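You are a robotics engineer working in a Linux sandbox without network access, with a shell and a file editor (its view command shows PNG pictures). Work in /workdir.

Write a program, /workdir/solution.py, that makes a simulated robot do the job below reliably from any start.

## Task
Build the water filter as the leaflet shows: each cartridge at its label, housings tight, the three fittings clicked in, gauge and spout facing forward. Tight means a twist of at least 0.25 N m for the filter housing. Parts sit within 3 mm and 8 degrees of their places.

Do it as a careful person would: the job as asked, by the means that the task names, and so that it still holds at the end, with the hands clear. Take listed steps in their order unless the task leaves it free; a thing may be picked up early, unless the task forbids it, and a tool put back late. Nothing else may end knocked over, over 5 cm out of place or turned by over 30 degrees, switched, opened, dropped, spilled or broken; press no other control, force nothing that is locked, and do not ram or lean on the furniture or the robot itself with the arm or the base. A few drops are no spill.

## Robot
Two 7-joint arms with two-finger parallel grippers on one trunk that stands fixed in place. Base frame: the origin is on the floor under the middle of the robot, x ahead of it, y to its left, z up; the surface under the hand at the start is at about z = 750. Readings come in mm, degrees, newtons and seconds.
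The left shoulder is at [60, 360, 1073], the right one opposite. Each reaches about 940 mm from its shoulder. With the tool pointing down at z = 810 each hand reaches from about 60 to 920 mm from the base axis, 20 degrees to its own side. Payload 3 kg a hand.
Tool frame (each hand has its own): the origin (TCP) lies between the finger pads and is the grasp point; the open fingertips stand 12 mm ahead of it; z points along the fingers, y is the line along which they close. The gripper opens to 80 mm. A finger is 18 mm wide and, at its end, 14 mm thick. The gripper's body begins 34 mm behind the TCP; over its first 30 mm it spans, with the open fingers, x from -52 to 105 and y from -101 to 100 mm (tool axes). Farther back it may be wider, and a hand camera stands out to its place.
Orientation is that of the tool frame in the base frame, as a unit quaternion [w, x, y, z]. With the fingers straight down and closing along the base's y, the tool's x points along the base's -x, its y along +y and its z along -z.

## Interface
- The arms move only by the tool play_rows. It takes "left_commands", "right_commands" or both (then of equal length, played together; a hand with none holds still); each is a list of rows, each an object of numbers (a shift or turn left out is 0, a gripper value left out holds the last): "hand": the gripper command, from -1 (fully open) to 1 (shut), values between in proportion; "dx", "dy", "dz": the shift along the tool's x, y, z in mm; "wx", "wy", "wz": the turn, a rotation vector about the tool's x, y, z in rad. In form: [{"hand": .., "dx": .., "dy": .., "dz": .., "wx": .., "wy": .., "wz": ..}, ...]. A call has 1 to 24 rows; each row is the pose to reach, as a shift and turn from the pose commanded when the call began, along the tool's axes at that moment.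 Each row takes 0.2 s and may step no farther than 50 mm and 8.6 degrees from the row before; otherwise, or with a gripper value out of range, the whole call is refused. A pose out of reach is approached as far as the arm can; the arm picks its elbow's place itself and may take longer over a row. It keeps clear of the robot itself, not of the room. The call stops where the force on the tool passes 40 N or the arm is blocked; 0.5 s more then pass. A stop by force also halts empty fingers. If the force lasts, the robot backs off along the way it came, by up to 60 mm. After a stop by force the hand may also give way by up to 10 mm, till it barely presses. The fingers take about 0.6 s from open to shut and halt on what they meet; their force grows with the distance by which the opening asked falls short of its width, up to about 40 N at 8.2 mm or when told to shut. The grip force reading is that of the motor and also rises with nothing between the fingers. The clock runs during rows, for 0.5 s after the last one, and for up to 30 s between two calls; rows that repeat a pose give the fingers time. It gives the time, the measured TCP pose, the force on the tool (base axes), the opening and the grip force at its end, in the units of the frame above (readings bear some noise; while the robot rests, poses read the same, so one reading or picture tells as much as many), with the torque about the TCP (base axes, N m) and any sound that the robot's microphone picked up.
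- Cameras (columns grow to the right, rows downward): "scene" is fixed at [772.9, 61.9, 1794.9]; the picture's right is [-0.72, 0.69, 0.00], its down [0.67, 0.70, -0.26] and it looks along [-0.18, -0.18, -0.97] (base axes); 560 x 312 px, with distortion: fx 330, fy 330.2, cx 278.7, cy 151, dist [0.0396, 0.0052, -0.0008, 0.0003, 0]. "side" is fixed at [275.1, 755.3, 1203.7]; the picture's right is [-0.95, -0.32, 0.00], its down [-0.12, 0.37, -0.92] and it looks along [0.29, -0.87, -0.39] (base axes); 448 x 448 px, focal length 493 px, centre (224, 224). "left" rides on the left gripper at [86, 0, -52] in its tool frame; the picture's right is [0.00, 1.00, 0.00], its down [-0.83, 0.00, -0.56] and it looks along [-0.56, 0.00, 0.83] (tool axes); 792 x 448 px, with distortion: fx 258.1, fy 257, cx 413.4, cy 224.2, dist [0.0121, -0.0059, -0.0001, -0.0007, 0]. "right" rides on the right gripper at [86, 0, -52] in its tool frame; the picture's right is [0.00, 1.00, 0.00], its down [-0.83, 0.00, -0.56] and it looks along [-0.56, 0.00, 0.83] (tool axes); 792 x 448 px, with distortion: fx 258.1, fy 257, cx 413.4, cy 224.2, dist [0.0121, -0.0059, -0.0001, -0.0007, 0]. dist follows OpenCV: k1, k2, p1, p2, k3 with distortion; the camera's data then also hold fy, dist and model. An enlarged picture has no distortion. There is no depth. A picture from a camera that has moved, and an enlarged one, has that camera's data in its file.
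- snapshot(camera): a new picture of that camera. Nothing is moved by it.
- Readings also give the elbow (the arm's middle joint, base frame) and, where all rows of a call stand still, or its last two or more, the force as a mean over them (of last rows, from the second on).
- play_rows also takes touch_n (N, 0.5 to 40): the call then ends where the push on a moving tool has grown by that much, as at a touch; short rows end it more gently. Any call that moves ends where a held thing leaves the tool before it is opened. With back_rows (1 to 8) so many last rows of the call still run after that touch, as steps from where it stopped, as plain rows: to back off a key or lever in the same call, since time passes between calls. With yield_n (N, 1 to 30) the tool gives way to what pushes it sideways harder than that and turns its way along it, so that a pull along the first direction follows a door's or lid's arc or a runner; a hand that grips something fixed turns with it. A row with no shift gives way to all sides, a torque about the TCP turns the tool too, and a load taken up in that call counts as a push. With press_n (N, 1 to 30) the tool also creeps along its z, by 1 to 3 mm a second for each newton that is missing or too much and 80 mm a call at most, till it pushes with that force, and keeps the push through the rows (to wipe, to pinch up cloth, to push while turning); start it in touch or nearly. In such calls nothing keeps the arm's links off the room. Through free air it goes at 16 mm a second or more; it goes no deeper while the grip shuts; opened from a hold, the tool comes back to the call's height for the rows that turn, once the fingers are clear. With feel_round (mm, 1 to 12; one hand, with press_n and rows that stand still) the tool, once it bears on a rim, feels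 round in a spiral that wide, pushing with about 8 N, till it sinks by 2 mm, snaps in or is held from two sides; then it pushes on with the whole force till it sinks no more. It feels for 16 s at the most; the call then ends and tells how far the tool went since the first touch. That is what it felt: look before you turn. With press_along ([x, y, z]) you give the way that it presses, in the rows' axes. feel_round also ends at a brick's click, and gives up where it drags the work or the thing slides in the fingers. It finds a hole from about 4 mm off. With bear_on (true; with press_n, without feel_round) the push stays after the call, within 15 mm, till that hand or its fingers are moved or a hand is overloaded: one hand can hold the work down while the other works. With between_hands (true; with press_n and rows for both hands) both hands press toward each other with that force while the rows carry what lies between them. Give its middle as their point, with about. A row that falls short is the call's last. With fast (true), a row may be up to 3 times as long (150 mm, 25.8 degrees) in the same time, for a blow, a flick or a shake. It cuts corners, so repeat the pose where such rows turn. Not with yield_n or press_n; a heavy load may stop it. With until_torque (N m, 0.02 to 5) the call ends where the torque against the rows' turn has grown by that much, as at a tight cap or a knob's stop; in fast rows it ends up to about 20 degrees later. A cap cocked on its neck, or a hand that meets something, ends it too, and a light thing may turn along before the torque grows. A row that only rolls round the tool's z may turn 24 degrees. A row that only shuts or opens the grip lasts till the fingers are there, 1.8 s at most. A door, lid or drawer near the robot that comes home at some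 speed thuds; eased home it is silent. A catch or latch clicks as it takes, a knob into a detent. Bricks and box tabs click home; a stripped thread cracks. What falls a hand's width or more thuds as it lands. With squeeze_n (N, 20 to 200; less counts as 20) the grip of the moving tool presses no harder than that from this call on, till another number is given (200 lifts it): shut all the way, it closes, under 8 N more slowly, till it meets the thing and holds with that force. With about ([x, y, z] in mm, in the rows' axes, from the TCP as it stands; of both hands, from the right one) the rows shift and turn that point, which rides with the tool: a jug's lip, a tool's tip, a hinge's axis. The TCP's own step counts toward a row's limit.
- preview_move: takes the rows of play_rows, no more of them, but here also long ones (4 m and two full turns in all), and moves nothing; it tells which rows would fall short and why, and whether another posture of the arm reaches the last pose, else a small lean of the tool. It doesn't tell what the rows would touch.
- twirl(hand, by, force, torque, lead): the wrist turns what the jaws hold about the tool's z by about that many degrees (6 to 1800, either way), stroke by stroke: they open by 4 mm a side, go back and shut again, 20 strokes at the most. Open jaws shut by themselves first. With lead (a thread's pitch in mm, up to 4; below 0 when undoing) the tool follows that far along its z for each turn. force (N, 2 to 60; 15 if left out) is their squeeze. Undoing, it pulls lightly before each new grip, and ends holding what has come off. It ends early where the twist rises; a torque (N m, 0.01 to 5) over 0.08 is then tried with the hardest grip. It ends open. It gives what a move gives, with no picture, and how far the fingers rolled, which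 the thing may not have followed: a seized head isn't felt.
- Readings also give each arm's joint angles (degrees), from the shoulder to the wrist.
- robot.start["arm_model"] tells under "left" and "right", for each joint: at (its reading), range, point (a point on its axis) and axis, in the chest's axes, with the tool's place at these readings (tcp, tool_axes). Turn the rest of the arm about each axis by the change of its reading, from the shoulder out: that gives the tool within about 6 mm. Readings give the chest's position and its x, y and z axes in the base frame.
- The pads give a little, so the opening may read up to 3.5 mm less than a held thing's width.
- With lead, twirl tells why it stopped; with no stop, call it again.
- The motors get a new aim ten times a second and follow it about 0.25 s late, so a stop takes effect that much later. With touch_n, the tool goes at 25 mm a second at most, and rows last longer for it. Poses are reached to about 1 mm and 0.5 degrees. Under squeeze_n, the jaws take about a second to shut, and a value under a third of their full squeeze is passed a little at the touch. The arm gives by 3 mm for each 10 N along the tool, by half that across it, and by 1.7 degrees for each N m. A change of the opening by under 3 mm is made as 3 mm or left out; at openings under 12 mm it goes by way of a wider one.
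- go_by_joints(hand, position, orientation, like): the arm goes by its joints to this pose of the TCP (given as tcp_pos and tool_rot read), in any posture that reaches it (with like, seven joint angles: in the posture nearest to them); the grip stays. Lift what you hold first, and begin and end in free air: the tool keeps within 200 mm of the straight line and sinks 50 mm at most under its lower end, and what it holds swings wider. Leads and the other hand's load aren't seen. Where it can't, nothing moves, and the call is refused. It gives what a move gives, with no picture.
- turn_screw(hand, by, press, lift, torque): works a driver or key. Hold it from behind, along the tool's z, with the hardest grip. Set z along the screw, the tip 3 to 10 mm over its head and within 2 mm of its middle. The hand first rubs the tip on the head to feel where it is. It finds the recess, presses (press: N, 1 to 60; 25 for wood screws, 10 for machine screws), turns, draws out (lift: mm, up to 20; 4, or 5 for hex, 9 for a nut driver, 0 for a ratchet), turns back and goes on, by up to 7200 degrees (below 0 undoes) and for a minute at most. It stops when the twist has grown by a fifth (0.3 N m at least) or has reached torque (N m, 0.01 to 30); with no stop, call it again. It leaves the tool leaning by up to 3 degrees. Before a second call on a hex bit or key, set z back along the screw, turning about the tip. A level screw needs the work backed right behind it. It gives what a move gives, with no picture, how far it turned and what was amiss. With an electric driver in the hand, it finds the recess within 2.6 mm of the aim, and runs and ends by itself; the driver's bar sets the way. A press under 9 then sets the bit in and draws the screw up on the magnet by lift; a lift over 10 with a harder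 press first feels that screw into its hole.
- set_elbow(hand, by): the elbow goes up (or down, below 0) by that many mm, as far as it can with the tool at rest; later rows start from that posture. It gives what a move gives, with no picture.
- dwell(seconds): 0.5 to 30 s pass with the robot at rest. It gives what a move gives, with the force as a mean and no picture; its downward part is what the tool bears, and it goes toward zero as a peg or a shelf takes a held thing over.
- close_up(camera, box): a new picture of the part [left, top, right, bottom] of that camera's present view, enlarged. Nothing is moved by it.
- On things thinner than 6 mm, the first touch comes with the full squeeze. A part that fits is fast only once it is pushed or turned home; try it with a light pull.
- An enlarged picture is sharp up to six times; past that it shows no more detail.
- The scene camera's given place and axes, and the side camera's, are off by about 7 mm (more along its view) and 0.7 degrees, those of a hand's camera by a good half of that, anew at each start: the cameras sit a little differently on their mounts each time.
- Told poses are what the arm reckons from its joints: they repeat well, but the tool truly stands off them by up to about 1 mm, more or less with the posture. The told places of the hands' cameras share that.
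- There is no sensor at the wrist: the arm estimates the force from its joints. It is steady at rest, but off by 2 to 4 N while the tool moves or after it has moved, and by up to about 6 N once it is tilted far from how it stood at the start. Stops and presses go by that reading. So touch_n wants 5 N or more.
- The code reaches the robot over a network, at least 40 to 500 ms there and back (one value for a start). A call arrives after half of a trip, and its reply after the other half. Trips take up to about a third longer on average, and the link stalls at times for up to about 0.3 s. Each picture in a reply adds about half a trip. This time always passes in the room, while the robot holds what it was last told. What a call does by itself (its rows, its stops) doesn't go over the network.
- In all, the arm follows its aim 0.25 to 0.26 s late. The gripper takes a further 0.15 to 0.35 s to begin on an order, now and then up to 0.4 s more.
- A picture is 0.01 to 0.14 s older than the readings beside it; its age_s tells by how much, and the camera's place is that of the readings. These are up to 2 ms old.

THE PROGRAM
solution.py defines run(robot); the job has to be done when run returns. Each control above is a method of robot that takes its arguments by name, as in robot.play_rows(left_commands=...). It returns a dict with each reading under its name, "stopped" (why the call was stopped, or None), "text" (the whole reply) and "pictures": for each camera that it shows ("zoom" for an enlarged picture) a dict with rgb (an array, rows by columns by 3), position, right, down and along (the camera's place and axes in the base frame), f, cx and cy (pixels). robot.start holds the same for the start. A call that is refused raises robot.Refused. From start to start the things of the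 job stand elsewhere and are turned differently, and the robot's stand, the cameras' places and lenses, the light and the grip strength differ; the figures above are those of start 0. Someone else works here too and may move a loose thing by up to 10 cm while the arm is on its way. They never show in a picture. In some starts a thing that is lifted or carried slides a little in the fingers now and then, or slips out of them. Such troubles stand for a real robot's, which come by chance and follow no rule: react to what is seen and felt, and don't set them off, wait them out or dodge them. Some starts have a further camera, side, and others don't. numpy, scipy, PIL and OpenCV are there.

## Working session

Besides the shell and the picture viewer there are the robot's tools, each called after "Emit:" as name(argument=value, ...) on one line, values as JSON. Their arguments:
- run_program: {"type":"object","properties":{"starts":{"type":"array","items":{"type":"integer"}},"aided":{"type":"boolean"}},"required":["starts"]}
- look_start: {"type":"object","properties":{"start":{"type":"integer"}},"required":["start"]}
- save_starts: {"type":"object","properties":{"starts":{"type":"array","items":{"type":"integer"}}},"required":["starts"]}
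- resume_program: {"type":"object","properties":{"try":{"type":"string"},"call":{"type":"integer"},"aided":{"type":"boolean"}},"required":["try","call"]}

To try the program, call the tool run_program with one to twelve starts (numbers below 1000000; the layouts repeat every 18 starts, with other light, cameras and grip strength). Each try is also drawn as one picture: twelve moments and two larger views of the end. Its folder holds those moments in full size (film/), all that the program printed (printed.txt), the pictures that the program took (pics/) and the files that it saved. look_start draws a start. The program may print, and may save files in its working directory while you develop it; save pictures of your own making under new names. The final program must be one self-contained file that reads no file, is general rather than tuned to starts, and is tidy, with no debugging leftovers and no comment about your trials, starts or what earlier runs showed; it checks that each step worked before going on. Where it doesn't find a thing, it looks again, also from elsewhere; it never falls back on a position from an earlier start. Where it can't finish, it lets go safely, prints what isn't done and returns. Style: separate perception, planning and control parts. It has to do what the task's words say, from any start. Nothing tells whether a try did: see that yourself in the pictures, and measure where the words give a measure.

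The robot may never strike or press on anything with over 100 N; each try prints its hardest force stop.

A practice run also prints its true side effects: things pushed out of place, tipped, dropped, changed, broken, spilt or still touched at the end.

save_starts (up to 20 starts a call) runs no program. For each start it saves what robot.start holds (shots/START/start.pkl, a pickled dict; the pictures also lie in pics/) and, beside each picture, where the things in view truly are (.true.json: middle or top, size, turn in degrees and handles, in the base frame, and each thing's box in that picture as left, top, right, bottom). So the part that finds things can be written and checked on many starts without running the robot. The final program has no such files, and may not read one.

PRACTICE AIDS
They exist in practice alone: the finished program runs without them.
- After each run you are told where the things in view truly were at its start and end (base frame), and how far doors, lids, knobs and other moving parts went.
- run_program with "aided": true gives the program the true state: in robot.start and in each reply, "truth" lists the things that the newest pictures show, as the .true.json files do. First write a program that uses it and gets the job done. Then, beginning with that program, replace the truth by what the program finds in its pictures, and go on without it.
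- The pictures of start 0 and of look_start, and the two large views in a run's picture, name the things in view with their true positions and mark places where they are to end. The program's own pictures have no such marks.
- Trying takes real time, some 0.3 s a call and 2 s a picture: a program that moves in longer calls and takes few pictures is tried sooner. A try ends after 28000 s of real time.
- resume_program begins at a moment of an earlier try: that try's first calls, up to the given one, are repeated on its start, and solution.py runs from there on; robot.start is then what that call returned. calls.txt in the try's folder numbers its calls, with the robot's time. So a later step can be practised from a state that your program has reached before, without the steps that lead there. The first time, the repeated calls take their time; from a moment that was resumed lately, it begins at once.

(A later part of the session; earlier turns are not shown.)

```bash
cd /workdir; ls; ls src dev; wc -l src/*.py; cat src/20_shapes.py
```

```text
data
dev
old
pics
runs
shots
solution.py
src
src_v24
src_v28
start0
dev:
a.py
b.py
build.py
cal.pkl
close.pkl
cover.py
drop.py
dry.py
e.py
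e1.py
e2.py
e3.py
ed.py
eng.py
h1.py
h2.py
h3.py
he2.pkl
ins.py
lg.sh
lib0.py
lib1.py
look.py
m1.py
meas.py
mock.py
mont.py
p1.py
p2.py
p3.py
p4.py
p5.py
p6.py
p7.py
p8.py
pinch.py
plan1.py
plan2.py
pv.py
q1.py
q2.py
q3.py
q4.py
reach.py
rp.py
sl.sh
sp.py
sp2.py
survey.pkl
sv.py
t1.py
t2.py
t3.py
t4.py
t5.py
truths.py
v.py
wrap.py
x1.py

src:
10_geometry.py
20_shapes.py
22_kinds.py
30_edges.py
32_find.py
40_plan.py
50_control.py
60_job.py
  175 src/10_geometry.py
  181 src/20_shapes.py
  178 src/22_kinds.py
  196 src/30_edges.py
  363 src/32_find.py
  274 src/40_plan.py
  193 src/50_control.py
  434 src/60_job.py
 1994 total

# ======================================================================================
# The kit: what its parts look like, how they rest and where they are held
# ======================================================================================

# A key weighs log(red, green, blue) so that it is higher inside an edge than outside.
RED, ORANGE, BRASS = np.array([(2, -2, 0), (1.6, 0, -1.6), (1, 1, -2)])
BLUE, GREEN, PALE_BLUE, BEIGE = np.array([(-2.3, 0, 2.3), (-1.6, 3.2, -1.6), (-10, 0, 10), (8, 4, -12)])
DARK, LIGHT, ANY = np.array([(-1.5, -1.5, -1.5), (1.5, 1.5, 1.5), (0, 0, 0)])

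Edges = namedtuple("Edges", "points tangents inwards keys")


class Shape:
    """The edges that a rigid thing shows, drawn in its own frame."""

    def __init__(self, clear=False, chrome=False):
        self.clear, self.chrome = clear, chrome
        self.likely = 0.2 if clear else 0.3  # the least score that it gets where it really is
        self.fixed = np.zeros((0, 6, 3))  # point, tangent, inward, key, two face normals
        self.round = np.zeros((0, 4, 3))  # axis point, tangent, radius, key
        self.solids = []

    def _add(self, pose, points, tangents, inwards, key, face, other_face):
        rows = np.stack(np.broadcast_arrays(points, tangents, inwards, key, face, other_face), 1)
        rows[:, [1, 2, 4, 5]] = rows[:, [1, 2, 4, 5]] @ pose[:3, :3].T
        rows[:, 0] = carry(pose, points)
        self.fixed = np.concatenate([self.fixed, rows])
        return self

    @staticmethod
    def _hoop(z, radius):
        out = circle(int(14 + 1.2 * radius))
        return out * radius + z * Z, np.cross(Z, out), out

    def rim(self, z, radius, key, facing, pose=SAME):
        """The end of a cylinder, where it stands out against the background."""
        points, tangents, out = self._hoop(z, radius)
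        return self._add(pose, points, tangents, -out - facing * Z, key, out, facing * Z)

    def bevel(self, z, radius, size, key):
        """The top of a cylinder with its edge bevelled."""
        for height, reach, lower in ((z - size, radius, True), (z, radius - size, False)):
            points, tangents, out = self._hoop(height, reach)
            self._add(SAME, points, tangents, -out - Z, key, unit(out + Z), out if lower else Z)
        return self

    def disc(self, z, radius, key, facing, pose=SAME):
        """A round patch or hole in an end face."""
        points, tangents, out = self._hoop(z, radius)
        return self._add(pose, points, tangents, -out, key, facing * Z, 0 * Z)

    def band(self, z, radius, key, toward, pose=SAME):
        """A change of colour round a cylinder's wall."""
        points, tangents, out = self._hoop(z, radius)
        return self._add(pose, points, tangents, toward * Z, key, out, 0 * Z)

    def rectangle(self, middle, half_x, half_y, key, step):
        for along, out, length, reach in ((X, Y, half_x, half_y), (Y, X, half_y, half_x)):
            ticks = np.linspace(-length, length, int(2 * length / step) + 2)[1:-1, None]
            for side in (out, -out):
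                self._add(shift(middle), ticks * along + side * reach, along, -side, key, Z, 0 * Z)
        return self

    def tube(self, path, radius, key):
        rows = np.broadcast_arrays(path, unit(np.gradient(path, axis=0)), radius, key)
        self.round = np.concatenate([self.round, np.stack(rows, 1)])
        return self

    def wall(self, low, high, radius, key, pose=SAME):
        heights = np.linspace(low, high, int((high - low) / 4) + 4)[1:-1, None]
        self.solids.append(Rod(low * Z, high * Z, radius).at(pose))
        return self.tube(carry(pose, heights * Z), radius, key)

    def add(self, other, pose):
        """Take in another shape that has this pose in the own frame."""
        fixed, tubes = other.fixed.copy(), other.round.copy()
        for rows, vectors in ((fixed, [1, 2, 4, 5]), (tubes, [1])):
            rows[:, 0], rows[:, vectors] = carry(pose, rows[:, 0]), rows[:, vectors] @ pose[:3, :3].T
        self.fixed, self.round = np.concatenate([self.fixed, fixed]), np.concatenate([self.round, tubes])
        self.solids += [solid.at(pose) for solid in other.solids]
        return self

    def edges(self, pose, eye, blockers=()):
        """The edges in sight of the eye when the thing has this pose."""
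        local_eye = carry(inverse(pose), eye)
        sight = unit(local_eye - self.fixed[:, 0])
        facing = np.einsum("nfk,nk->nf", self.fixed[:, 4:], sight) > 0.12
        rows = [self.fixed[facing[:, 0] ^ facing[:, 1], :4]]
        middle, tangent, radius, key = self.round.transpose(1, 0, 2)
        sight = local_eye - middle
        sight -= tangent * (sight * tangent).sum(1, keepdims=True)
        near = np.minimum(radius / (norm(sight, axis=1, keepdims=True) + 1e-9), 1)
        aside = np.cross(tangent, unit(sight)) * np.sqrt(1 - near ** 2)
        for out in (near * unit(sight) + aside, near * unit(sight) - aside):
            rows.append(np.stack([middle + radius * out, tangent, -out, key], 1)[near[:, 0] < 0.7])
        rows = np.concatenate(rows)
        for solid in () if self.clear else self.solids:
            rows = rows[~solid.hides(rows[:, 0], local_eye)]
        rows[:, :3] = rows[:, :3] @ pose[:3, :3].T
        rows[:, 0] += place(pose)
        for solid in blockers:
            rows = rows[~solid.hides(rows[:, 0], eye)]
        return Edges(*rows.transpose(1, 0, 2))


# The board's frame lies in the middle of its top; x points away from its front edge.
TABLE_HEIGHT, BOARD_THICKNESS = 750, 5
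TABLE_FRONT, TABLE_LEFT = -190, 380
BOARD = Shape().rectangle(0 * Z, 170, 350, DARK, 14)
RAILS = [np.array([-95, y, 0]) for y in (85, 0, -85)]
HOLDERS = {"gauge": np.array([-125, 255, 0]), "connector": np.array([-120, 175, 0]),
           "spout": np.array([-70, -235, 0])}
HOLDER = Shape().wall(0, 13, 10, ANY).disc(13, 10, LIGHT, 1).disc(13, 5.5, DARK, 1)

# The base's frame lies on its top under the middle spigot; the labels are on its -x side.
BASE_HEIGHT = 26
SEATS = [np.array([0, y, 0]) for y in (85, 0, -85)]
LABELS = [seat + (-53.8, 27.3, 0.3) for seat in SEATS]
PORTS = {"gauge": np.array([19.9, 140.2, 0]), "connector": np.array([-34.1, 140.2, 0]),
         "spout": np.array([-34.1, -140.2, 0])}


def base_shape(rough):
    shape = Shape()
    for label in LABELS:
        shape.rectangle(label, 7.2, 7.2, ANY, 2.2)
    for port in map(shift, PORTS.values()):
        shape.wall(0, 14, 9.8, DARK, port).rim(0.3, 9.9, DARK, -1, port)
        shape.rim(13.5, 10, DARK, 1, port).disc(13.4, 5, DARK, 1, port)
    if rough:
        return shape.rectangle((-15, 0, -4), 58.5, 160, LIGHT, 8)
    for seat in map(shift, SEATS):
        shape.wall(2, 13, 23.5, ANY, seat).wall(15, 27, 7, ANY, seat)
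    return shape


def cartridge_shape(key):
    shape = Shape().wall(4.8, 71.6, 19.95, key)
    for end, band, facing in ((0, 4.7, -1), (76.3, 71.7, 1)):
        shape.band(band, 20, key, -facing).disc(end, 19.85, key, facing)
        shape.disc(end - facing, 7.4, DARK, facing)
    shape.solids = [Rod(0.5 * Z, 75.5 * Z, 20)]
    return shape


def housing_shape():
    collar = 0.8 * PALE_BLUE + 0.4 * LIGHT
    shape = Shape(clear=True).wall(0, 12.3, 28.9, PALE_BLUE).wall(12.3, 94, 27.3, PALE_BLUE)
    shape.rim(0, 28.7, PALE_BLUE, -1).rim(12.3, 28.8, collar, 1).disc(12.7, 24.3, -collar, 1)
    return shape.bevel(95, 27.1, 2.3, PALE_BLUE)


def connector_shape():
    shape = Shape().wall(0, 12, 5, ORANGE).wall(12, 15, 8.5, ORANGE).wall(15, 31, 8, ORANGE)
    shape.wall(31, 46, 5.1, ORANGE).rim(0.3, 4.6, ORANGE, -1).rim(12, 8.5, ORANGE, -1)
    return shape.rim(31, 8, ORANGE, 1).rim(46, 4.4, ORANGE, 1)


def gauge_shape():
    dial = shift(0, 0, 43.5) @ turn(Y, -90)
    shape = Shape().wall(0, 12, 5, BRASS).wall(12, 16, 8.5, BRASS).wall(16, 25, 5, BRASS)
    shape.rim(0.3, 4.6, BRASS, -1).rim(12, 8.5, BRASS, -1).rim(16, 8.5, BRASS, 1)
    shape.wall(-8, 8, 19, DARK, dial).rim(-7, 18.9, DARK, -1, dial).rim(7, 18.9, DARK, 1, dial)
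    return shape.disc(8.5, 17.3, LIGHT, 1, dial)


def spout_shape():
    bends = np.array([(0, 45), (0, 60), (0, 75), (-1, 88), (-3.9, 99.2), (-10.2, 107.3), (-20.1, 112.7),
                      (-32, 114), (-44.4, 112.5), (-54, 105.5), (-57.3, 94), (-57.5, 80)])
    path = np.insert(CubicSpline(range(12), bends)(np.linspace(0, 11, 34)), 1, 0, axis=1)
    shape = Shape(chrome=True).tube(path, 5, ANY).wall(17, 43.5, 7.55, ANY).disc(43.5, 7.55, ANY, 1)
    shape.rim(78, 5, ANY, -1, shift(-57.5, 0, 0))
    shape.solids += [Rod(a, b, 5) for a, b in itertools.pairwise(path[::3])] + [Rod(0 * Z, 17 * Z, 7)]
    return shape


BASE, ROUGH_BASE = base_shape(False), base_shape(True)
RING = Shape().tube(26.3 * circle(40), 2.2, RED)
CAP = Shape().wall(0, 11, 23, BLUE).rim(0.3, 23, BLUE, -1).bevel(12.2, 23, 1.6, BLUE)
```

```bash
cd /workdir; cat src/30_edges.py
```

```text
# ======================================================================================
# Perception
# ======================================================================================

Match = namedtuple("Match", "pose score")


class View:
    """A picture without distortion, as log colours, with the pose of its camera."""

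    def __init__(self, picture, tool, mount_error=SAME, blockers=()):
        rgb, self.focal = picture["rgb"], picture["f"]
        self.centre = np.array([picture["cx"], picture["cy"]]) - 0.5
        if picture.get("dist") is not None:
            ideal = np.array([[self.focal, 0, self.centre[0]], [0, self.focal, self.centre[1]], Z])
            lens = ideal.copy()
            lens[1, 1] = picture.get("fy", self.focal)
            rgb = cv2.undistort(rgb, lens, np.asarray(picture["dist"], float), None, ideal)
        rgb = rgb.astype(np.float32) + 1
        sparse = np.log(rgb[::6, ::6]).reshape(-1, 3)
        grey = np.median(sparse - sparse.mean(1, keepdims=True), 0) + np.median(sparse)
        self.tones = {0: np.log(rgb * np.exp(-grey).astype(np.float32) + 0.12)}
        self.size = np.array(rgb.shape[1::-1])
        axes = np.array([picture["right"], picture["down"], picture["along"]]).T
        told = shift(picture["position"])
        told[:3, :3] = Rotation.from_matrix(axes).as_matrix()
        self.tool, self.mount, self.blockers = tool, inverse(tool) @ told, list(blockers)
        self.remount(mount_error)

    def remount(self, mount_error):
        self.camera = self.tool @ mount_error @ self.mount
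        self.eye = place(self.camera)

    def project(self, points):
        """The pixels of points, and the picture's scale there in pixels per mm."""
        local = (points - self.eye) @ self.camera[:3, :3]
        scale = self.focal / np.maximum(local[..., 2], 10)
        return local[..., :2] * scale[..., None] + self.centre, scale

    def shows(self, pixels, border=4):
        return ((pixels > border) & (pixels < self.size - 1 - border)).all(-1)

    def tone(self, pixels, blur):
        level = 1.5 ** round(math.log(max(blur, 0.7), 1.5))
        if level not in self.tones:
            self.tones[level] = cv2.GaussianBlur(self.tones[0], (0, 0), level)
        return cv2.remap(self.tones[level], pixels.astype(np.float32), None, cv2.INTER_LINEAR,
                         borderMode=cv2.BORDER_REPLICATE)

    def normals(self, edges):
        """Pixels, scales and inward normals of edges in this picture."""
        pixels, scale = self.project(edges.points)
        along = unit(self.project(edges.points + 0.1 * edges.tangents)[0] - pixels)
        normal = along[:, ::-1] * (1, -1)
        inward = self.project(edges.points + 0.1 * edges.inwards)[0] - pixels
        return pixels, scale, normal * np.sign((normal * inward).sum(1, keepdims=True))


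def contrast(shape, inside, outside, beyond, keys):
    """How much the colours across edges look as their keys expect.

    Chrome is full of edges, so its outline is the last one before a calm ground.
    """
    stands_out = 5 * norm(inside - outside, axis=-1)
    if shape.chrome:
        stands_out /= 1 + (norm(outside - beyond, axis=-1) / 0.15) ** 2
    return np.where(keys.any(-1), dot(inside - outside, keys), stands_out)


def support(shape, pose, views, gap, offsets=np.zeros((1, 3)), blockers=(), stride=1):
    """For each offset of the pose, how well (-1 to 1) the edges are borne out within gap mm."""
    total, count = np.zeros(len(offsets)), np.zeros(len(offsets))
    for view in views:
        edges = shape.edges(pose, view.eye, [*blockers, *view.blockers])
        edges = Edges(*(column[::stride] for column in edges))
        if not len(edges.points):
            continue
        _, scale, normal = view.normals(edges)
        pixels = view.project(edges.points + offsets[:, None])[0]
        step = np.maximum(gap * scale, 1.3)
        across, blur = normal * step[:, None], 0.45 * np.median(step)
        step = contrast(shape, *(view.tone(pixels + k * across, blur) for k in (1, -1, -3)), edges.keys)
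        if shape.chrome:  # any change of colour counts, but in clutter there is as much along the edge
            along = across[:, ::-1] * (1, -1)
            step -= 3 * norm(view.tone(pixels + along, blur) - view.tone(pixels - along, blur), axis=-1)
        shown = view.shows(pixels)
        total += (np.tanh(step) * shown).sum(1)
        count += shown.sum(1)
    return total / np.maximum(count, 25 / stride)


def scan(shape, poses, offsets, views, gap, blockers=(), stride=1):
    """Each pose at its best offset, the best first."""
    found = []
    for pose in poses:
        scores = support(shape, pose, views, gap, offsets, blockers, stride)
        found.append(Match(shift(offsets[scores.argmax()]) @ pose, scores.max()))
    return sorted(found, key=lambda match: -match.score)


def edge_equations(shape, pose, view, reach, pivot, blockers=()):
    """Seek each edge within about reach mm: rows @ twist = misses, with their weights."""
    edges = shape.edges(pose, view.eye, [*blockers, *view.blockers])
    pixels, scale, normal = view.normals(edges)
    shown = view.shows(pixels)
    if not shown.any():
        return np.zeros((0, 6)), np.zeros(0), np.zeros(0)
    points, keys, pixels, scale, normal = (
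        a[shown] for a in (edges.points, edges.keys, pixels, scale, normal))
    spread = max(reach * np.median(scale), 1.0)
    pitch = max(spread / 5, 1.0)
    span, ground = int(2.5 * spread / pitch) + 4, max(3, round(1.3 * np.median(scale) / pitch))
    ticks = np.arange(-span - ground, span + 1) * pitch
    line = pixels[:, None] + ticks[:, None] * normal[:, None]
    aside = (normal[:, ::-1] * (1, -1) * np.maximum(0.7 * scale, 1)[:, None])[:, None]
    profile = sum(view.tone(line + k * aside, pitch) for k in (-1, 0, 1)) / 3
    response = contrast(shape, profile[:, ground + 4:], profile[:, ground:-4], profile[:, :-ground - 4], keys[:, None])
    before, here, after = response[:, :-2], response[:, 1:-1], response[:, 2:]
    peak = (here >= before) & (here > after) & (here > 0)
    where = ticks[ground + 3:-3] + peak * pitch * (before - after) / np.minimum(2 * (before + after) - 4 * here, -1e-6)
    merit = peak * np.tanh(np.maximum(here, 0)) ** 1.5 * np.exp(-0.5 * (where / spread) ** 2)
    best = np.arange(len(points)), merit.argmax(1)
    depthwise = ((pixels - view.centre) * normal).sum(1) / view.focal
    pull = np.c_[normal, -depthwise] @ view.camera[:3, :3].T
    weights = merit[best] / (merit[best] + 0.15) / (0.25 ** 2 + (0.5 / scale) ** 2)
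    return np.c_[pull, np.cross(points - pivot, pull)], where[best] / scale, weights


def robust_solution(rows, misses, weights, firmness, drift, reach):
    """Least squares that discount outliers, with a prior of this firmness on step + drift."""
    step = np.zeros(rows.shape[1])
    for _ in range(4):
        kept = weights / (1 + ((misses - rows @ step) / (0.7 * reach)) ** 2)
        step = np.linalg.solve(rows.T @ (rows * kept[:, None]) + firmness,
                               rows.T @ (misses * kept) - firmness @ drift)
    return step


def leeway(millimetres, degrees, frame=SAME):
    """The firmness of a pose that is known to so many mm and degrees along the frame's axes."""
    sigma = np.r_[np.broadcast_to(millimetres, 3), np.radians(np.broadcast_to(degrees, 3))]
    axes = np.kron(np.eye(2), frame[:3, :3])
    return axes @ np.diag(1 / sigma ** 2) @ axes.T


def refine(shape, pose, views, firmness, pivot, reaches, blockers=(), anchor=None):
    """Fit the shape to the pictures, starting at pose and held loosely to anchor."""
    anchor = pose if anchor is None else anchor
    pivot = carry(anchor, pivot)
    for reach in reaches:
        found = [edge_equations(shape, pose, view, reach, pivot, blockers) for view in views]
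        rows, misses, weights = map(np.concatenate, zip(*found))
        drift = untwist(pose @ inverse(anchor), pivot)
        pose = twist(robust_solution(rows, misses, weights, firmness, drift, reach), pivot) @ pose
    return Match(pose, support(shape, pose, views, 0.8, blockers=blockers)[0])


def twist_map(frame, pivot):
    """The matrix that turns a twist about a frame's origin, in its axes, into one about pivot."""
    axes = frame[:3, :3]
    return np.block([[axes, np.cross(axes.T, pivot - place(frame)).T], [np.zeros((3, 3)), axes]])


def calibrate(groups, base):
    """The error of a hand camera's mount and the base's pose, from pictures of the base.

    Within a group only the hand rolls, so its pictures share the arm's small error of place.
    """
    views = [(index, view) for index, group in enumerate(groups) for view in group]
    seen = []
    for _, view in views:
        rough = base
        for reach, step in ((18, 3), (3, 1.5)):
            rough = scan(ROUGH_BASE, [rough], lattice(*[spaced(-reach, reach, step)] * 3), [view], step, stride=2)[0].pose
        seen.append(refine(BASE, rough, [view], leeway(4, 1), 0 * Z, (2, 2, 1.4, 1, 0.7)).pose)
    pivot, state = place(base), np.zeros(12 + 6 * len(groups))
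    firmness = np.diag(np.concatenate([
        np.diag(leeway((30, 30, 0.5), (0.1, 0.1, 5))), np.diag(leeway(4, 0.6)),
        *[np.diag(leeway(0.4, 0.04))] * len(groups)]))
    for reach in (0.7, 0.5, 0.35, 0.35):
        equations = []
        for number, (index, view) in enumerate(views):
            rows, misses, weights = edge_equations(BASE, seen[number], view, reach, pivot)
            chain = np.zeros((6, len(state)))
            chain[:, :6] = chain[:, 12 + 6 * index:18 + 6 * index] = np.eye(6)
            chain[:, 6:12] = -twist_map(view.tool, pivot)
            misses = misses + rows @ untwist(seen[number] @ inverse(base), pivot)
            equations.append((rows @ chain, misses, weights, chain))
        rows, misses, weights, _ = (np.concatenate(column) for column in zip(*equations))
        for tolerance in (20, 3, 1, reach):
            state += robust_solution(rows, misses - rows @ state, weights, firmness, state, tolerance)
        seen = [twist(chain @ state, pivot) @ base for *_, chain in equations]
    score = np.median([support(BASE, pose, [view], 0.8)[0] for pose, (_, view) in zip(seen, views)])
    return twist(state[6:12], 0 * Z), Match(twist(state[:6], pivot) @ base, score)
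```

```bash
cd /workdir; cat src/32_find.py
```

```text
def find_board(views):
    poses = [shift(700, 0, TABLE_HEIGHT + BOARD_THICKNESS) @ turn(Z, yaw) for yaw in range(-30, 31, 3)]
    return refit_board(views, scan(BOARD, poses, patch(270, 9), views, 7, stride=2)[0].pose)


def refit_board(views, rough):
    pose = refine(BOARD, rough, views, leeway((20, 20, 0.5), (0.1, 0.1, 3)), 0 * Z, (8, 6, 4, 3, 2, 1.5, 1)).pose
    pose = at_height(level(pose), TABLE_HEIGHT + BOARD_THICKNESS)
    return Match(pose, support(BOARD, pose, views, 5)[0])


def find_base(views, board):
    poses = [board @ shift(40, 0, BASE_HEIGHT) @ turn(Z, yaw) for yaw in range(-45, 46, 3)]
    rough = scan(ROUGH_BASE, poses, patch(140, 5), views, 4, stride=3)[0].pose
    pose = refine(ROUGH_BASE, rough, views, leeway((10, 10, 1), (0.1, 0.1, 3)), 0 * Z, (3, 2, 1.5)).pose
    pose = at_height(level(pose), rough[2, 3])
    return Match(pose, support(ROUGH_BASE, pose, views, 2.5)[0])


def read_labels(views, base):
    """The cartridge that each seat's label asks for."""
    tones = []
    for label in LABELS:
        spots = [view.project(carry(base, label + patch(3, 3)))[0] for view in views]
        tones.append(np.median([view.tone(spot[None], 1)[0].mean(0)
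                                for view, spot in zip(views, spots) if view.shows(spot).all()], 0))
    green = max(range(3), key=lambda seat: tones[seat] @ GREEN)
    black = max({0, 1, 2} - {green}, key=lambda seat: tones[seat] @ DARK)
    return [MINERAL if seat == green else CARBON if seat == black else SEDIMENT for seat in range(3)]


@dataclass
class Bench:
    """Where the board and the base lie."""
    board: np.ndarray
    base: np.ndarray

    def surface(self, points):
        """The height of the top that lies under each point."""
        def over(frame, half):
            return (np.abs(carry(inverse(frame), points)[..., :2]) < half).all(-1)

        return (TABLE_HEIGHT + BOARD_THICKNESS * over(self.board, (170, 350))
                + BASE_HEIGHT * over(self.base @ shift(-15, 0, 0), (58, 160)))

    def solids(self, parts):
        return ([solid.at(self.board) for solid in FURNITURE] + [solid.at(self.base) for solid in BASE_SOLIDS]
                + [solid for part in parts for solid in part.solids])

    def blockers(self, parts):
        """The round things that may hide a part."""
        return ([solid.at(self.base) for solid in BASE.solids]
                + [Rod(spot, spot + 13 * Z, 11).at(self.board) for spot in HOLDERS.values()]
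                + [solid for part in parts if not part.kind.shape.clear for solid in part.solids])

    def has_room_for(self, part):
        """Whether a part would lie over the table, and in front of the leaflet, whose pictures look like parts."""
        _, aside, ahead = carry(inverse(self.board @ LEAFLET), part.outline).T
        return (ahead[np.abs(aside) < 212] > -8).all() and part.outline[:, 2].min() > TABLE_HEIGHT - 6

    def resting(self, kind, rest, point, yaw):
        """The pose of a part in this rest, with its middle over the point."""
        over = point - carry(turn(Z, yaw) @ rest, kind.middle)
        return shift(over[0], over[1], self.surface(point)) @ turn(Z, yaw) @ rest

    def levelled(self, kind, pose):
        """The resting pose that comes nearest to a pose."""
        options = []
        for rest in kind.rests:
            axis = 2 if abs(rest[2, 2]) < 0.5 else 0
            yaw = heading(pose[:3, axis]) - heading(rest[:3, axis])
            options.append(self.resting(kind, rest, carry(pose, kind.middle), yaw))
        return min(options, key=lambda other: apart(kind, pose, other))


def apart(kind, a, b):
    """How far two poses of a part differ, in mm."""
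    marks = kind.middle + kind.size / 2 * np.array([Z, -Z] if kind.round else [Z, -Z, X])
    return norm(carry(a, marks) - carry(b, marks), axis=1).max()


def colour_merit(kind, views, bench, points):
    """How much each of a level grid of points outdoes its surroundings in the part's colour."""
    total, weight = np.zeros((2, *points.shape[:2]))
    for view in views:
        pixels, scale = view.project(points)
        sight = points - view.eye
        behind = carry(inverse(bench.board), view.eye + sight * (TABLE_HEIGHT - view.eye[2]) / sight[..., 2:])
        shown = view.shows(pixels) & (behind[..., 0] > TABLE_FRONT) & (behind[..., 1] < TABLE_LEFT)
        if not shown.any():
            continue
        colour = view.tone(pixels, 1.5) @ kind.key
        colour = np.where(shown, colour - np.median(colour[shown]), 0)
        colour -= cv2.medianBlur(np.clip(128 + 16 * colour, 0, 255).astype(np.uint8), 41) / 16 - 8
        if kind is RINGS:
            hoop = (np.abs(norm(patch(32, 4), axis=1) - 26) < 3).reshape(17, 17)
            colour = cv2.filter2D(colour, -1, hoop / hoop.sum())
        total += shown * scale * np.tanh(0.6 * colour)
        weight += shown * scale
    return cv2.GaussianBlur(total / (weight + 0.2), (0, 0), 3 if kind.size > 70 else 1)


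def colour_peaks(kind, views, bench, heights):
    """The places at these heights over the tops that have the part's colour, the best first."""
    xs, ys = np.arange(TABLE_FRONT, 331, 4), np.arange(-560, TABLE_LEFT, 4)
    ground = carry(bench.board, lattice(xs, ys, [0])).reshape(len(xs), len(ys), 3)
    ground[..., 2] = bench.surface(ground)
    points = np.array([ground + height * Z for height in heights])
    merit = np.array([colour_merit(kind, views, bench, layer) for layer in points])
    merit[:, np.outer(xs > 190, ys < -20)] = 0  # the leaflet pictures the same parts
    if kind.count == 1:  # a single part makes a summit, while several may make a ridge
        merit[merit < cv2.dilate(merit.max(0), np.ones((9, 9)))] /= 2
    peaks = []
    while len(peaks) < 3 * kind.count + 4 and merit.max() > 0.05:
        peaks.append(points[np.unravel_index(merit.argmax(), merit.shape)])
        merit[:, norm((ground - peaks[-1])[..., :2], axis=-1) < 30] = 0
    return peaks


def nearest(views, point):
    return sorted(views, key=lambda view: norm(view.eye - point))[:3]


def guesses(kind, rest, spot, bench, views, blockers):
    """The likeliest poses of a part in one rest with its coloured spot near this one."""
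    step = 10 if kind.size > 70 else 15
    yaws = [0] if kind.round and rest[2, 2] ** 2 > 0.5 else range(0, 180 if kind in CARTRIDGES else 360, step)
    poses = [bench.resting(kind, rest, spot + carry(turn(Z, yaw) @ rest, kind.middle)
                           - carry(turn(Z, yaw) @ rest, kind.spot), yaw) for yaw in yaws]
    offsets = patch(60, 5) if kind.shape.chrome else patch(20, 4) if kind.size > 70 else patch(9, 3)
    return scan(kind.shape, poses, offsets, nearest(views, spot), 3.5 if kind.size > 70 else 2.2, blockers, 2)[:2]


def propped(kind, pose, views, blockers):
    """The likeliest pose, near a level one, of a part that leans on something."""
    for angles, reach, step in (((15, 30, 45), 16, 4), ((8,), 4, 2)):
        middle, ticks = carry(pose, kind.middle), spaced(-reach, reach, step)
        turns = [SAME, turn(Z, 10), turn(Z, -10)] + [turn(axis, angle) for axis in circle(8) for angle in angles]
        best = scan(kind.shape, [around(middle, tipped) @ pose for tipped in turns],
                    lattice(ticks, ticks, ticks + reach / 4), nearest(views, middle), 0.8 * step, blockers, 2)[0]
        pose = best.pose
    return best


def rough_poses(kind, views, bench, blockers, thorough):
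    """Poses worth a fit, the best first; a thorough search also covers how a dropped part may lie."""
    rough = []
    for rest in kind.rests:
        spots = []
        if in_holder(kind, rest):
            for holder in HOLDERS.values():
                poses = [bench.board @ shift(holder) @ turn(Z, yaw) @ rest for yaw in range(0, 360, 10)]
                rough += scan(kind.shape, poses, patch(2, 2), views, 2.2, blockers)[:2]
        elif not kind.shape.chrome:
            spots = colour_peaks(kind, views, bench, carry(rest, kind.spot)[2] + np.array([0, 20][:1 + thorough]))
        elif thorough:  # chrome has no colour of its own
            spots = carry(bench.board, lattice((-130, -10, 120), spaced(-360, 360, 120), [0]))
        for spot in spots:
            rough += guesses(kind, rest, spot, bench, views, blockers)
    rough = distinct(kind, rough, 12 + 5 * kind.count if thorough else 3 + 5 * kind.count)
    if thorough:
        return distinct(kind, [propped(kind, pose, views, blockers) for pose in rough], 3 + 3 * kind.count)
    return rough


def distinct(kind, matches, count):
    poses = []
    for match in sorted(matches, key=lambda match: -match.score):
        if len(poses) < count and all(apart(kind, match.pose, other) > 7 for other in poses):
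            poses.append(match.pose)
    return poses


def collar_first(pose, views):
    """A housing's pose, turned end for end if its far end is the bluer one."""
    hoop, lead = circle(36), 0
    for view in views:
        near = hoop[dot(hoop, unit(carry(inverse(pose), view.eye) * (1, 1, 0))) > 0.3]
        bands = view.project(carry(pose, [27.5 * near + z * Z for z in (2, 6, 10, 93, 89, 85)]))[0]
        if view.shows(bands).mean() > 0.8:
            blueness = np.median(view.tone(bands, 1) @ PALE_BLUE, axis=1)
            side_on = norm(unit(carry(inverse(pose), view.eye) - HOUSINGS.middle)[:2])
            lead += (blueness[:3].max() - blueness[3:].max()) * side_on ** 4
    return pose if lead >= 0 else pose @ around(HOUSINGS.middle, turn(X, 180))


def fit_part(kind, pose, views, firmness, reaches, blockers, trust=0):
    """Fit a part to the pictures, minding the poses that have nearly the same outline."""
    def fitted(start):
        return refine(kind.shape, start, views, firmness, kind.middle, reaches, blockers)

    best = fitted(pose)
    if kind is HOUSINGS and abs(pose[2, 2]) < 0.5:
        return fitted(collar_first(best.pose, views))
    if kind is GAUGE and (reverse := fitted(pose @ turn(Z, 180))).score > best.score + trust:
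        return reverse
    return best


def overlap(a, b):
    """Whether two parts would fill the same room."""
    if not (a.solids and b.solids):
        return norm(a.middle - b.middle) < 30
    cores = np.vstack([np.linspace(rod.start, rod.end, 7)[1:-1] for rod in a.solids])
    radii = np.repeat([rod.radius for rod in a.solids], 5)
    return any((rod.distance(cores) < np.minimum(0.5 * radii, 5)).any() for rod in b.solids)


def find_parts(kind, views, bench, known, hints=(), doubted=(), thorough=False):
    """All likely parts of a kind that are not among the known ones, the best first."""
    blockers, found = bench.blockers(known), []
    firmness = leeway(8, 10) if thorough else leeway((8, 8, 1), (1, 1, 10))
    for start in [*rough_poses(kind, views, bench, blockers, thorough), *hints]:
        close = nearest(views, place(start))
        pose = fit_part(kind, start, close, firmness, (4, 3, 2, 1.5, 1), blockers).pose
        score = support(kind.shape, pose, close, 1.5, blockers=blockers)[0]
        rested = bench.levelled(kind, pose)
        if apart(kind, pose, rested) < 4:
            pose = rested
        elif thorough:  # so free a fit finds more edges by chance
            score -= 0.07
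        doubt = 0.2 * any(other.kind is kind and apart(kind, pose, other.pose) < 10 for other in doubted)
        found.append(Part(kind, pose, score - doubt))
    parts = []
    for part in sorted(found, key=lambda part: -part.score):
        crowded = any(overlap(part, other) or overlap(other, part) for other in known + parts)
        if part.score > kind.shape.likely and bench.has_room_for(part) and not crowded:
            parts.append(part)
    return parts


def look_closely(part, views, bench, blockers):
    """The pose of a loose part that lies within some mm of where it is believed to be."""
    kind, rested = part.kind, bench.levelled(part.kind, part.pose)
    yaws = [0] if kind.round and part.upright else (0, -6, 6, -12, 12)
    poses = [around(carry(rested, kind.middle), turn(Z, yaw)) @ rested for yaw in yaws]
    rough = scan(kind.shape, poses, patch(10, 2), views, 1.6, blockers)[0].pose
    best = fit_part(kind, rough, views, leeway((5, 5, 0.15), (0.3, 0.3, 8)), (2, 1.5, 1, 0.7, 0.5), blockers, 0.05)
    for start in (best.pose, scan(kind.shape, [part.pose], patch(10, 2), views, 1.6, blockers)[0].pose):
        askew = refine(kind.shape, start, views, leeway((5, 5, 1), 6), kind.middle,
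                       (3, 2, 1.5, 1, 0.7, 0.5), blockers)
        if askew.score > best.score + 0.07:
            best = askew
    return Part(kind, *best)


def assembly(goals):
    """The base with the parts that are built in; rings may lie off centre and are left out."""
    shape = Shape().add(BASE, SAME)
    for goal in goals:
        if goal.state == DONE and goal.kind not in (RINGS, SPOUT):
            shape.add(goal.kind.shape, goal.pose(SAME, goal.home))
    return shape


def locate(shape, pose, pivot, view, blockers, yaw_leeway):
    """The pose of a thing that stands level within a centimetre of where it is believed to be."""
    rough = scan(shape, [pose], patch(10.5, 1.5), [view], 1.2, blockers)[0].pose
    return refine(shape, rough, [view], leeway((3, 3, 0.15), (0.05, 0.05, yaw_leeway)), pivot,
                  (1.5, 1, 0.7, 0.5, 0.4), blockers)


def likeliest(shape, fits, view, blockers=()):
    """The fit that the most edges bear out; the first is the expected one and gets a head start."""
    counts = [view.shows(view.project(shape.edges(fit.pose, view.eye, [*blockers, *view.blockers]).points)[0]).sum()
              for fit in fits]
    merits = [fit.score * count / max(*counts, 1) for fit, count in zip(fits, counts)]
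    merits[0] += 0.05
    return fits[np.argmax(merits)]


def look_at_held(kind, hold, first_tool, view):
    """A held part's pose in the tool frame.

    The camera lies in the plane in which a part can move between the pads, and tells little about
    that.  So a stiff part counts as unmoved, unless it has plainly slid down since it was picked up.
    """
    tool, limp = view.tool, kind is RINGS
    downs = unit(-np.array([first_tool[2, :3], tool[2, :3]]) * (1, 0, 1))
    slides = lattice(spaced(0, 12, 1.5), spaced(-6, 15, 1.5)) @ downs @ tool[:3, :3].T
    swings = [tool @ turn(Y, angle) @ hold for angle in ((0, -8, 8, -16, 16) if limp else (0,))]
    firmness = leeway((1, 0.25, 1), (0.6, 2, 1), tool) if limp else leeway(0.4, 0.3)
    starts = [tool @ hold] + [rough.pose for rough in scan(kind.shape, swings, slides, [view], 1.3)[:3]]
    best = likeliest(kind.shape, [refine(kind.shape, start, [view], firmness, place(inverse(hold)),
                                         (1.5, 1, 0.7, 0.5, 0.4)) for start in starts], view)
    moved = limp or apart(kind, best.pose, tool @ hold) > 4
    return Match(inverse(tool) @ best.pose if moved else hold, best.score)


def look_at_facing(kind, pose, view, blockers):
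    """The pose of a fitting that stands in its port, but may have turned in the fingers."""
    turns = [pose @ turn(Z, yaw) for yaw in range(-24, 25, 2)]
    rough = scan(kind.shape, turns, np.outer(spaced(-4, 4, 2), Z), [view], 1, blockers)[0].pose
    return refine(kind.shape, rough, [view], leeway((0.3, 0.3, 2), (0.3, 0.3, 5)), 0 * Z, (1, 0.7, 0.5, 0.4), blockers)


def look_at_seated(kind, home, view, blockers):
    """The pose of a part that should be at home, but may have stuck higher up or askew."""
    leans = [SAME] + [turn(axis, 10) for axis in circle(8)]
    rough = scan(kind.shape, [home @ lean for lean in leans], np.outer(spaced(0, 18, 1.5), Z), [view], 1.3, blockers)
    fits = [refine(kind.shape, start, [view], leeway((1.5, 1.5, 1), 3), kind.middle, (2, 1.5, 1, 0.7, 0.5), blockers)
            for start in (home, rough[0].pose)]
    return likeliest(kind.shape, fits, view, blockers)


@dataclass
class World:
    """What is believed about the bench, the goals and the loose parts."""
    bench: Bench
    steps: list
    loose: list = field(default_factory=list)
    doubted: list = field(default_factory=list)  # parts that a closer look did not bear out

    @property
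    def goals(self):
        return [goal for step in self.steps for goal in step]

    def due(self):
        """The unfinished goals of the first step that has any."""
        unfinished = ([goal for goal in step if goal.state != DONE] for step in self.steps)
        return next(filter(None, unfinished), [])

    def parts(self, but=None):
        """All parts that are not in a hand, but for one part or that of one goal."""
        return ([part for part in self.loose if part is not but]
                + [goal.part(self.bench.base) for goal in self.goals if goal.state != OPEN and goal is not but])

    def blockers(self, but=None):
        return self.bench.blockers(self.parts(but))

    def in_the_way(self, goal):
        """The loose parts that lie over a goal's seat."""
        seat = carry(self.bench.base, goal.spot)
        return [part for part in self.loose
                if norm((part.outline - seat)[:, :2], axis=1).min() < (15 if goal.kind.stem else 26)]

    def take_stock(self, views):
        """Find the board, the base and every loose part anew."""
        bench, before = self.bench, self.loose
        board, base = refit_board(views, bench.board), find_base(views, bench.board)
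        if board.score > BOARD.likely:
            bench.board = board.pose
        if base.score > BASE.likely and any(np.greater(gap(base.pose, bench.base), (4, 1.5))):
            bench.base = base.pose
        self.loose = []
        for kind in KINDS:
            wanted = sum(goal.kind is kind and goal.state == OPEN for goal in self.goals)
            hints = [part.pose for part in before if part.kind is kind]
            hints += [goal.pose(bench.base, height) for goal in self.due() if goal.kind is kind and goal.state == OPEN
                      for height in {goal.home, goal.landing, goal.entry}]
            parts = find_parts(kind, views, bench, self.parts(), hints, self.doubted)[:wanted] if wanted else []
            plain = sum(part.score > kind.shape.likely + 0.2 for part in parts)
            if plain < wanted and any(goal.kind is kind for goal in self.due()):
                hints += [part.pose for part in parts]
                parts = find_parts(kind, views, bench, self.parts(), hints, self.doubted, True)[:wanted]
            self.loose += parts
        # A ring that lies squarely over its boss only needs pressing down.
        for goal, part in itertools.product(self.steps[0], list(self.loose)):
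            squarely = part.pose[2, 2] > 0.99 and norm((goal.part(bench.base).middle - part.middle)[:2]) < 4
            if goal.state == OPEN and part.kind is RINGS and squarely:
                goal.state = PLACED
                self.loose.remove(part)
```

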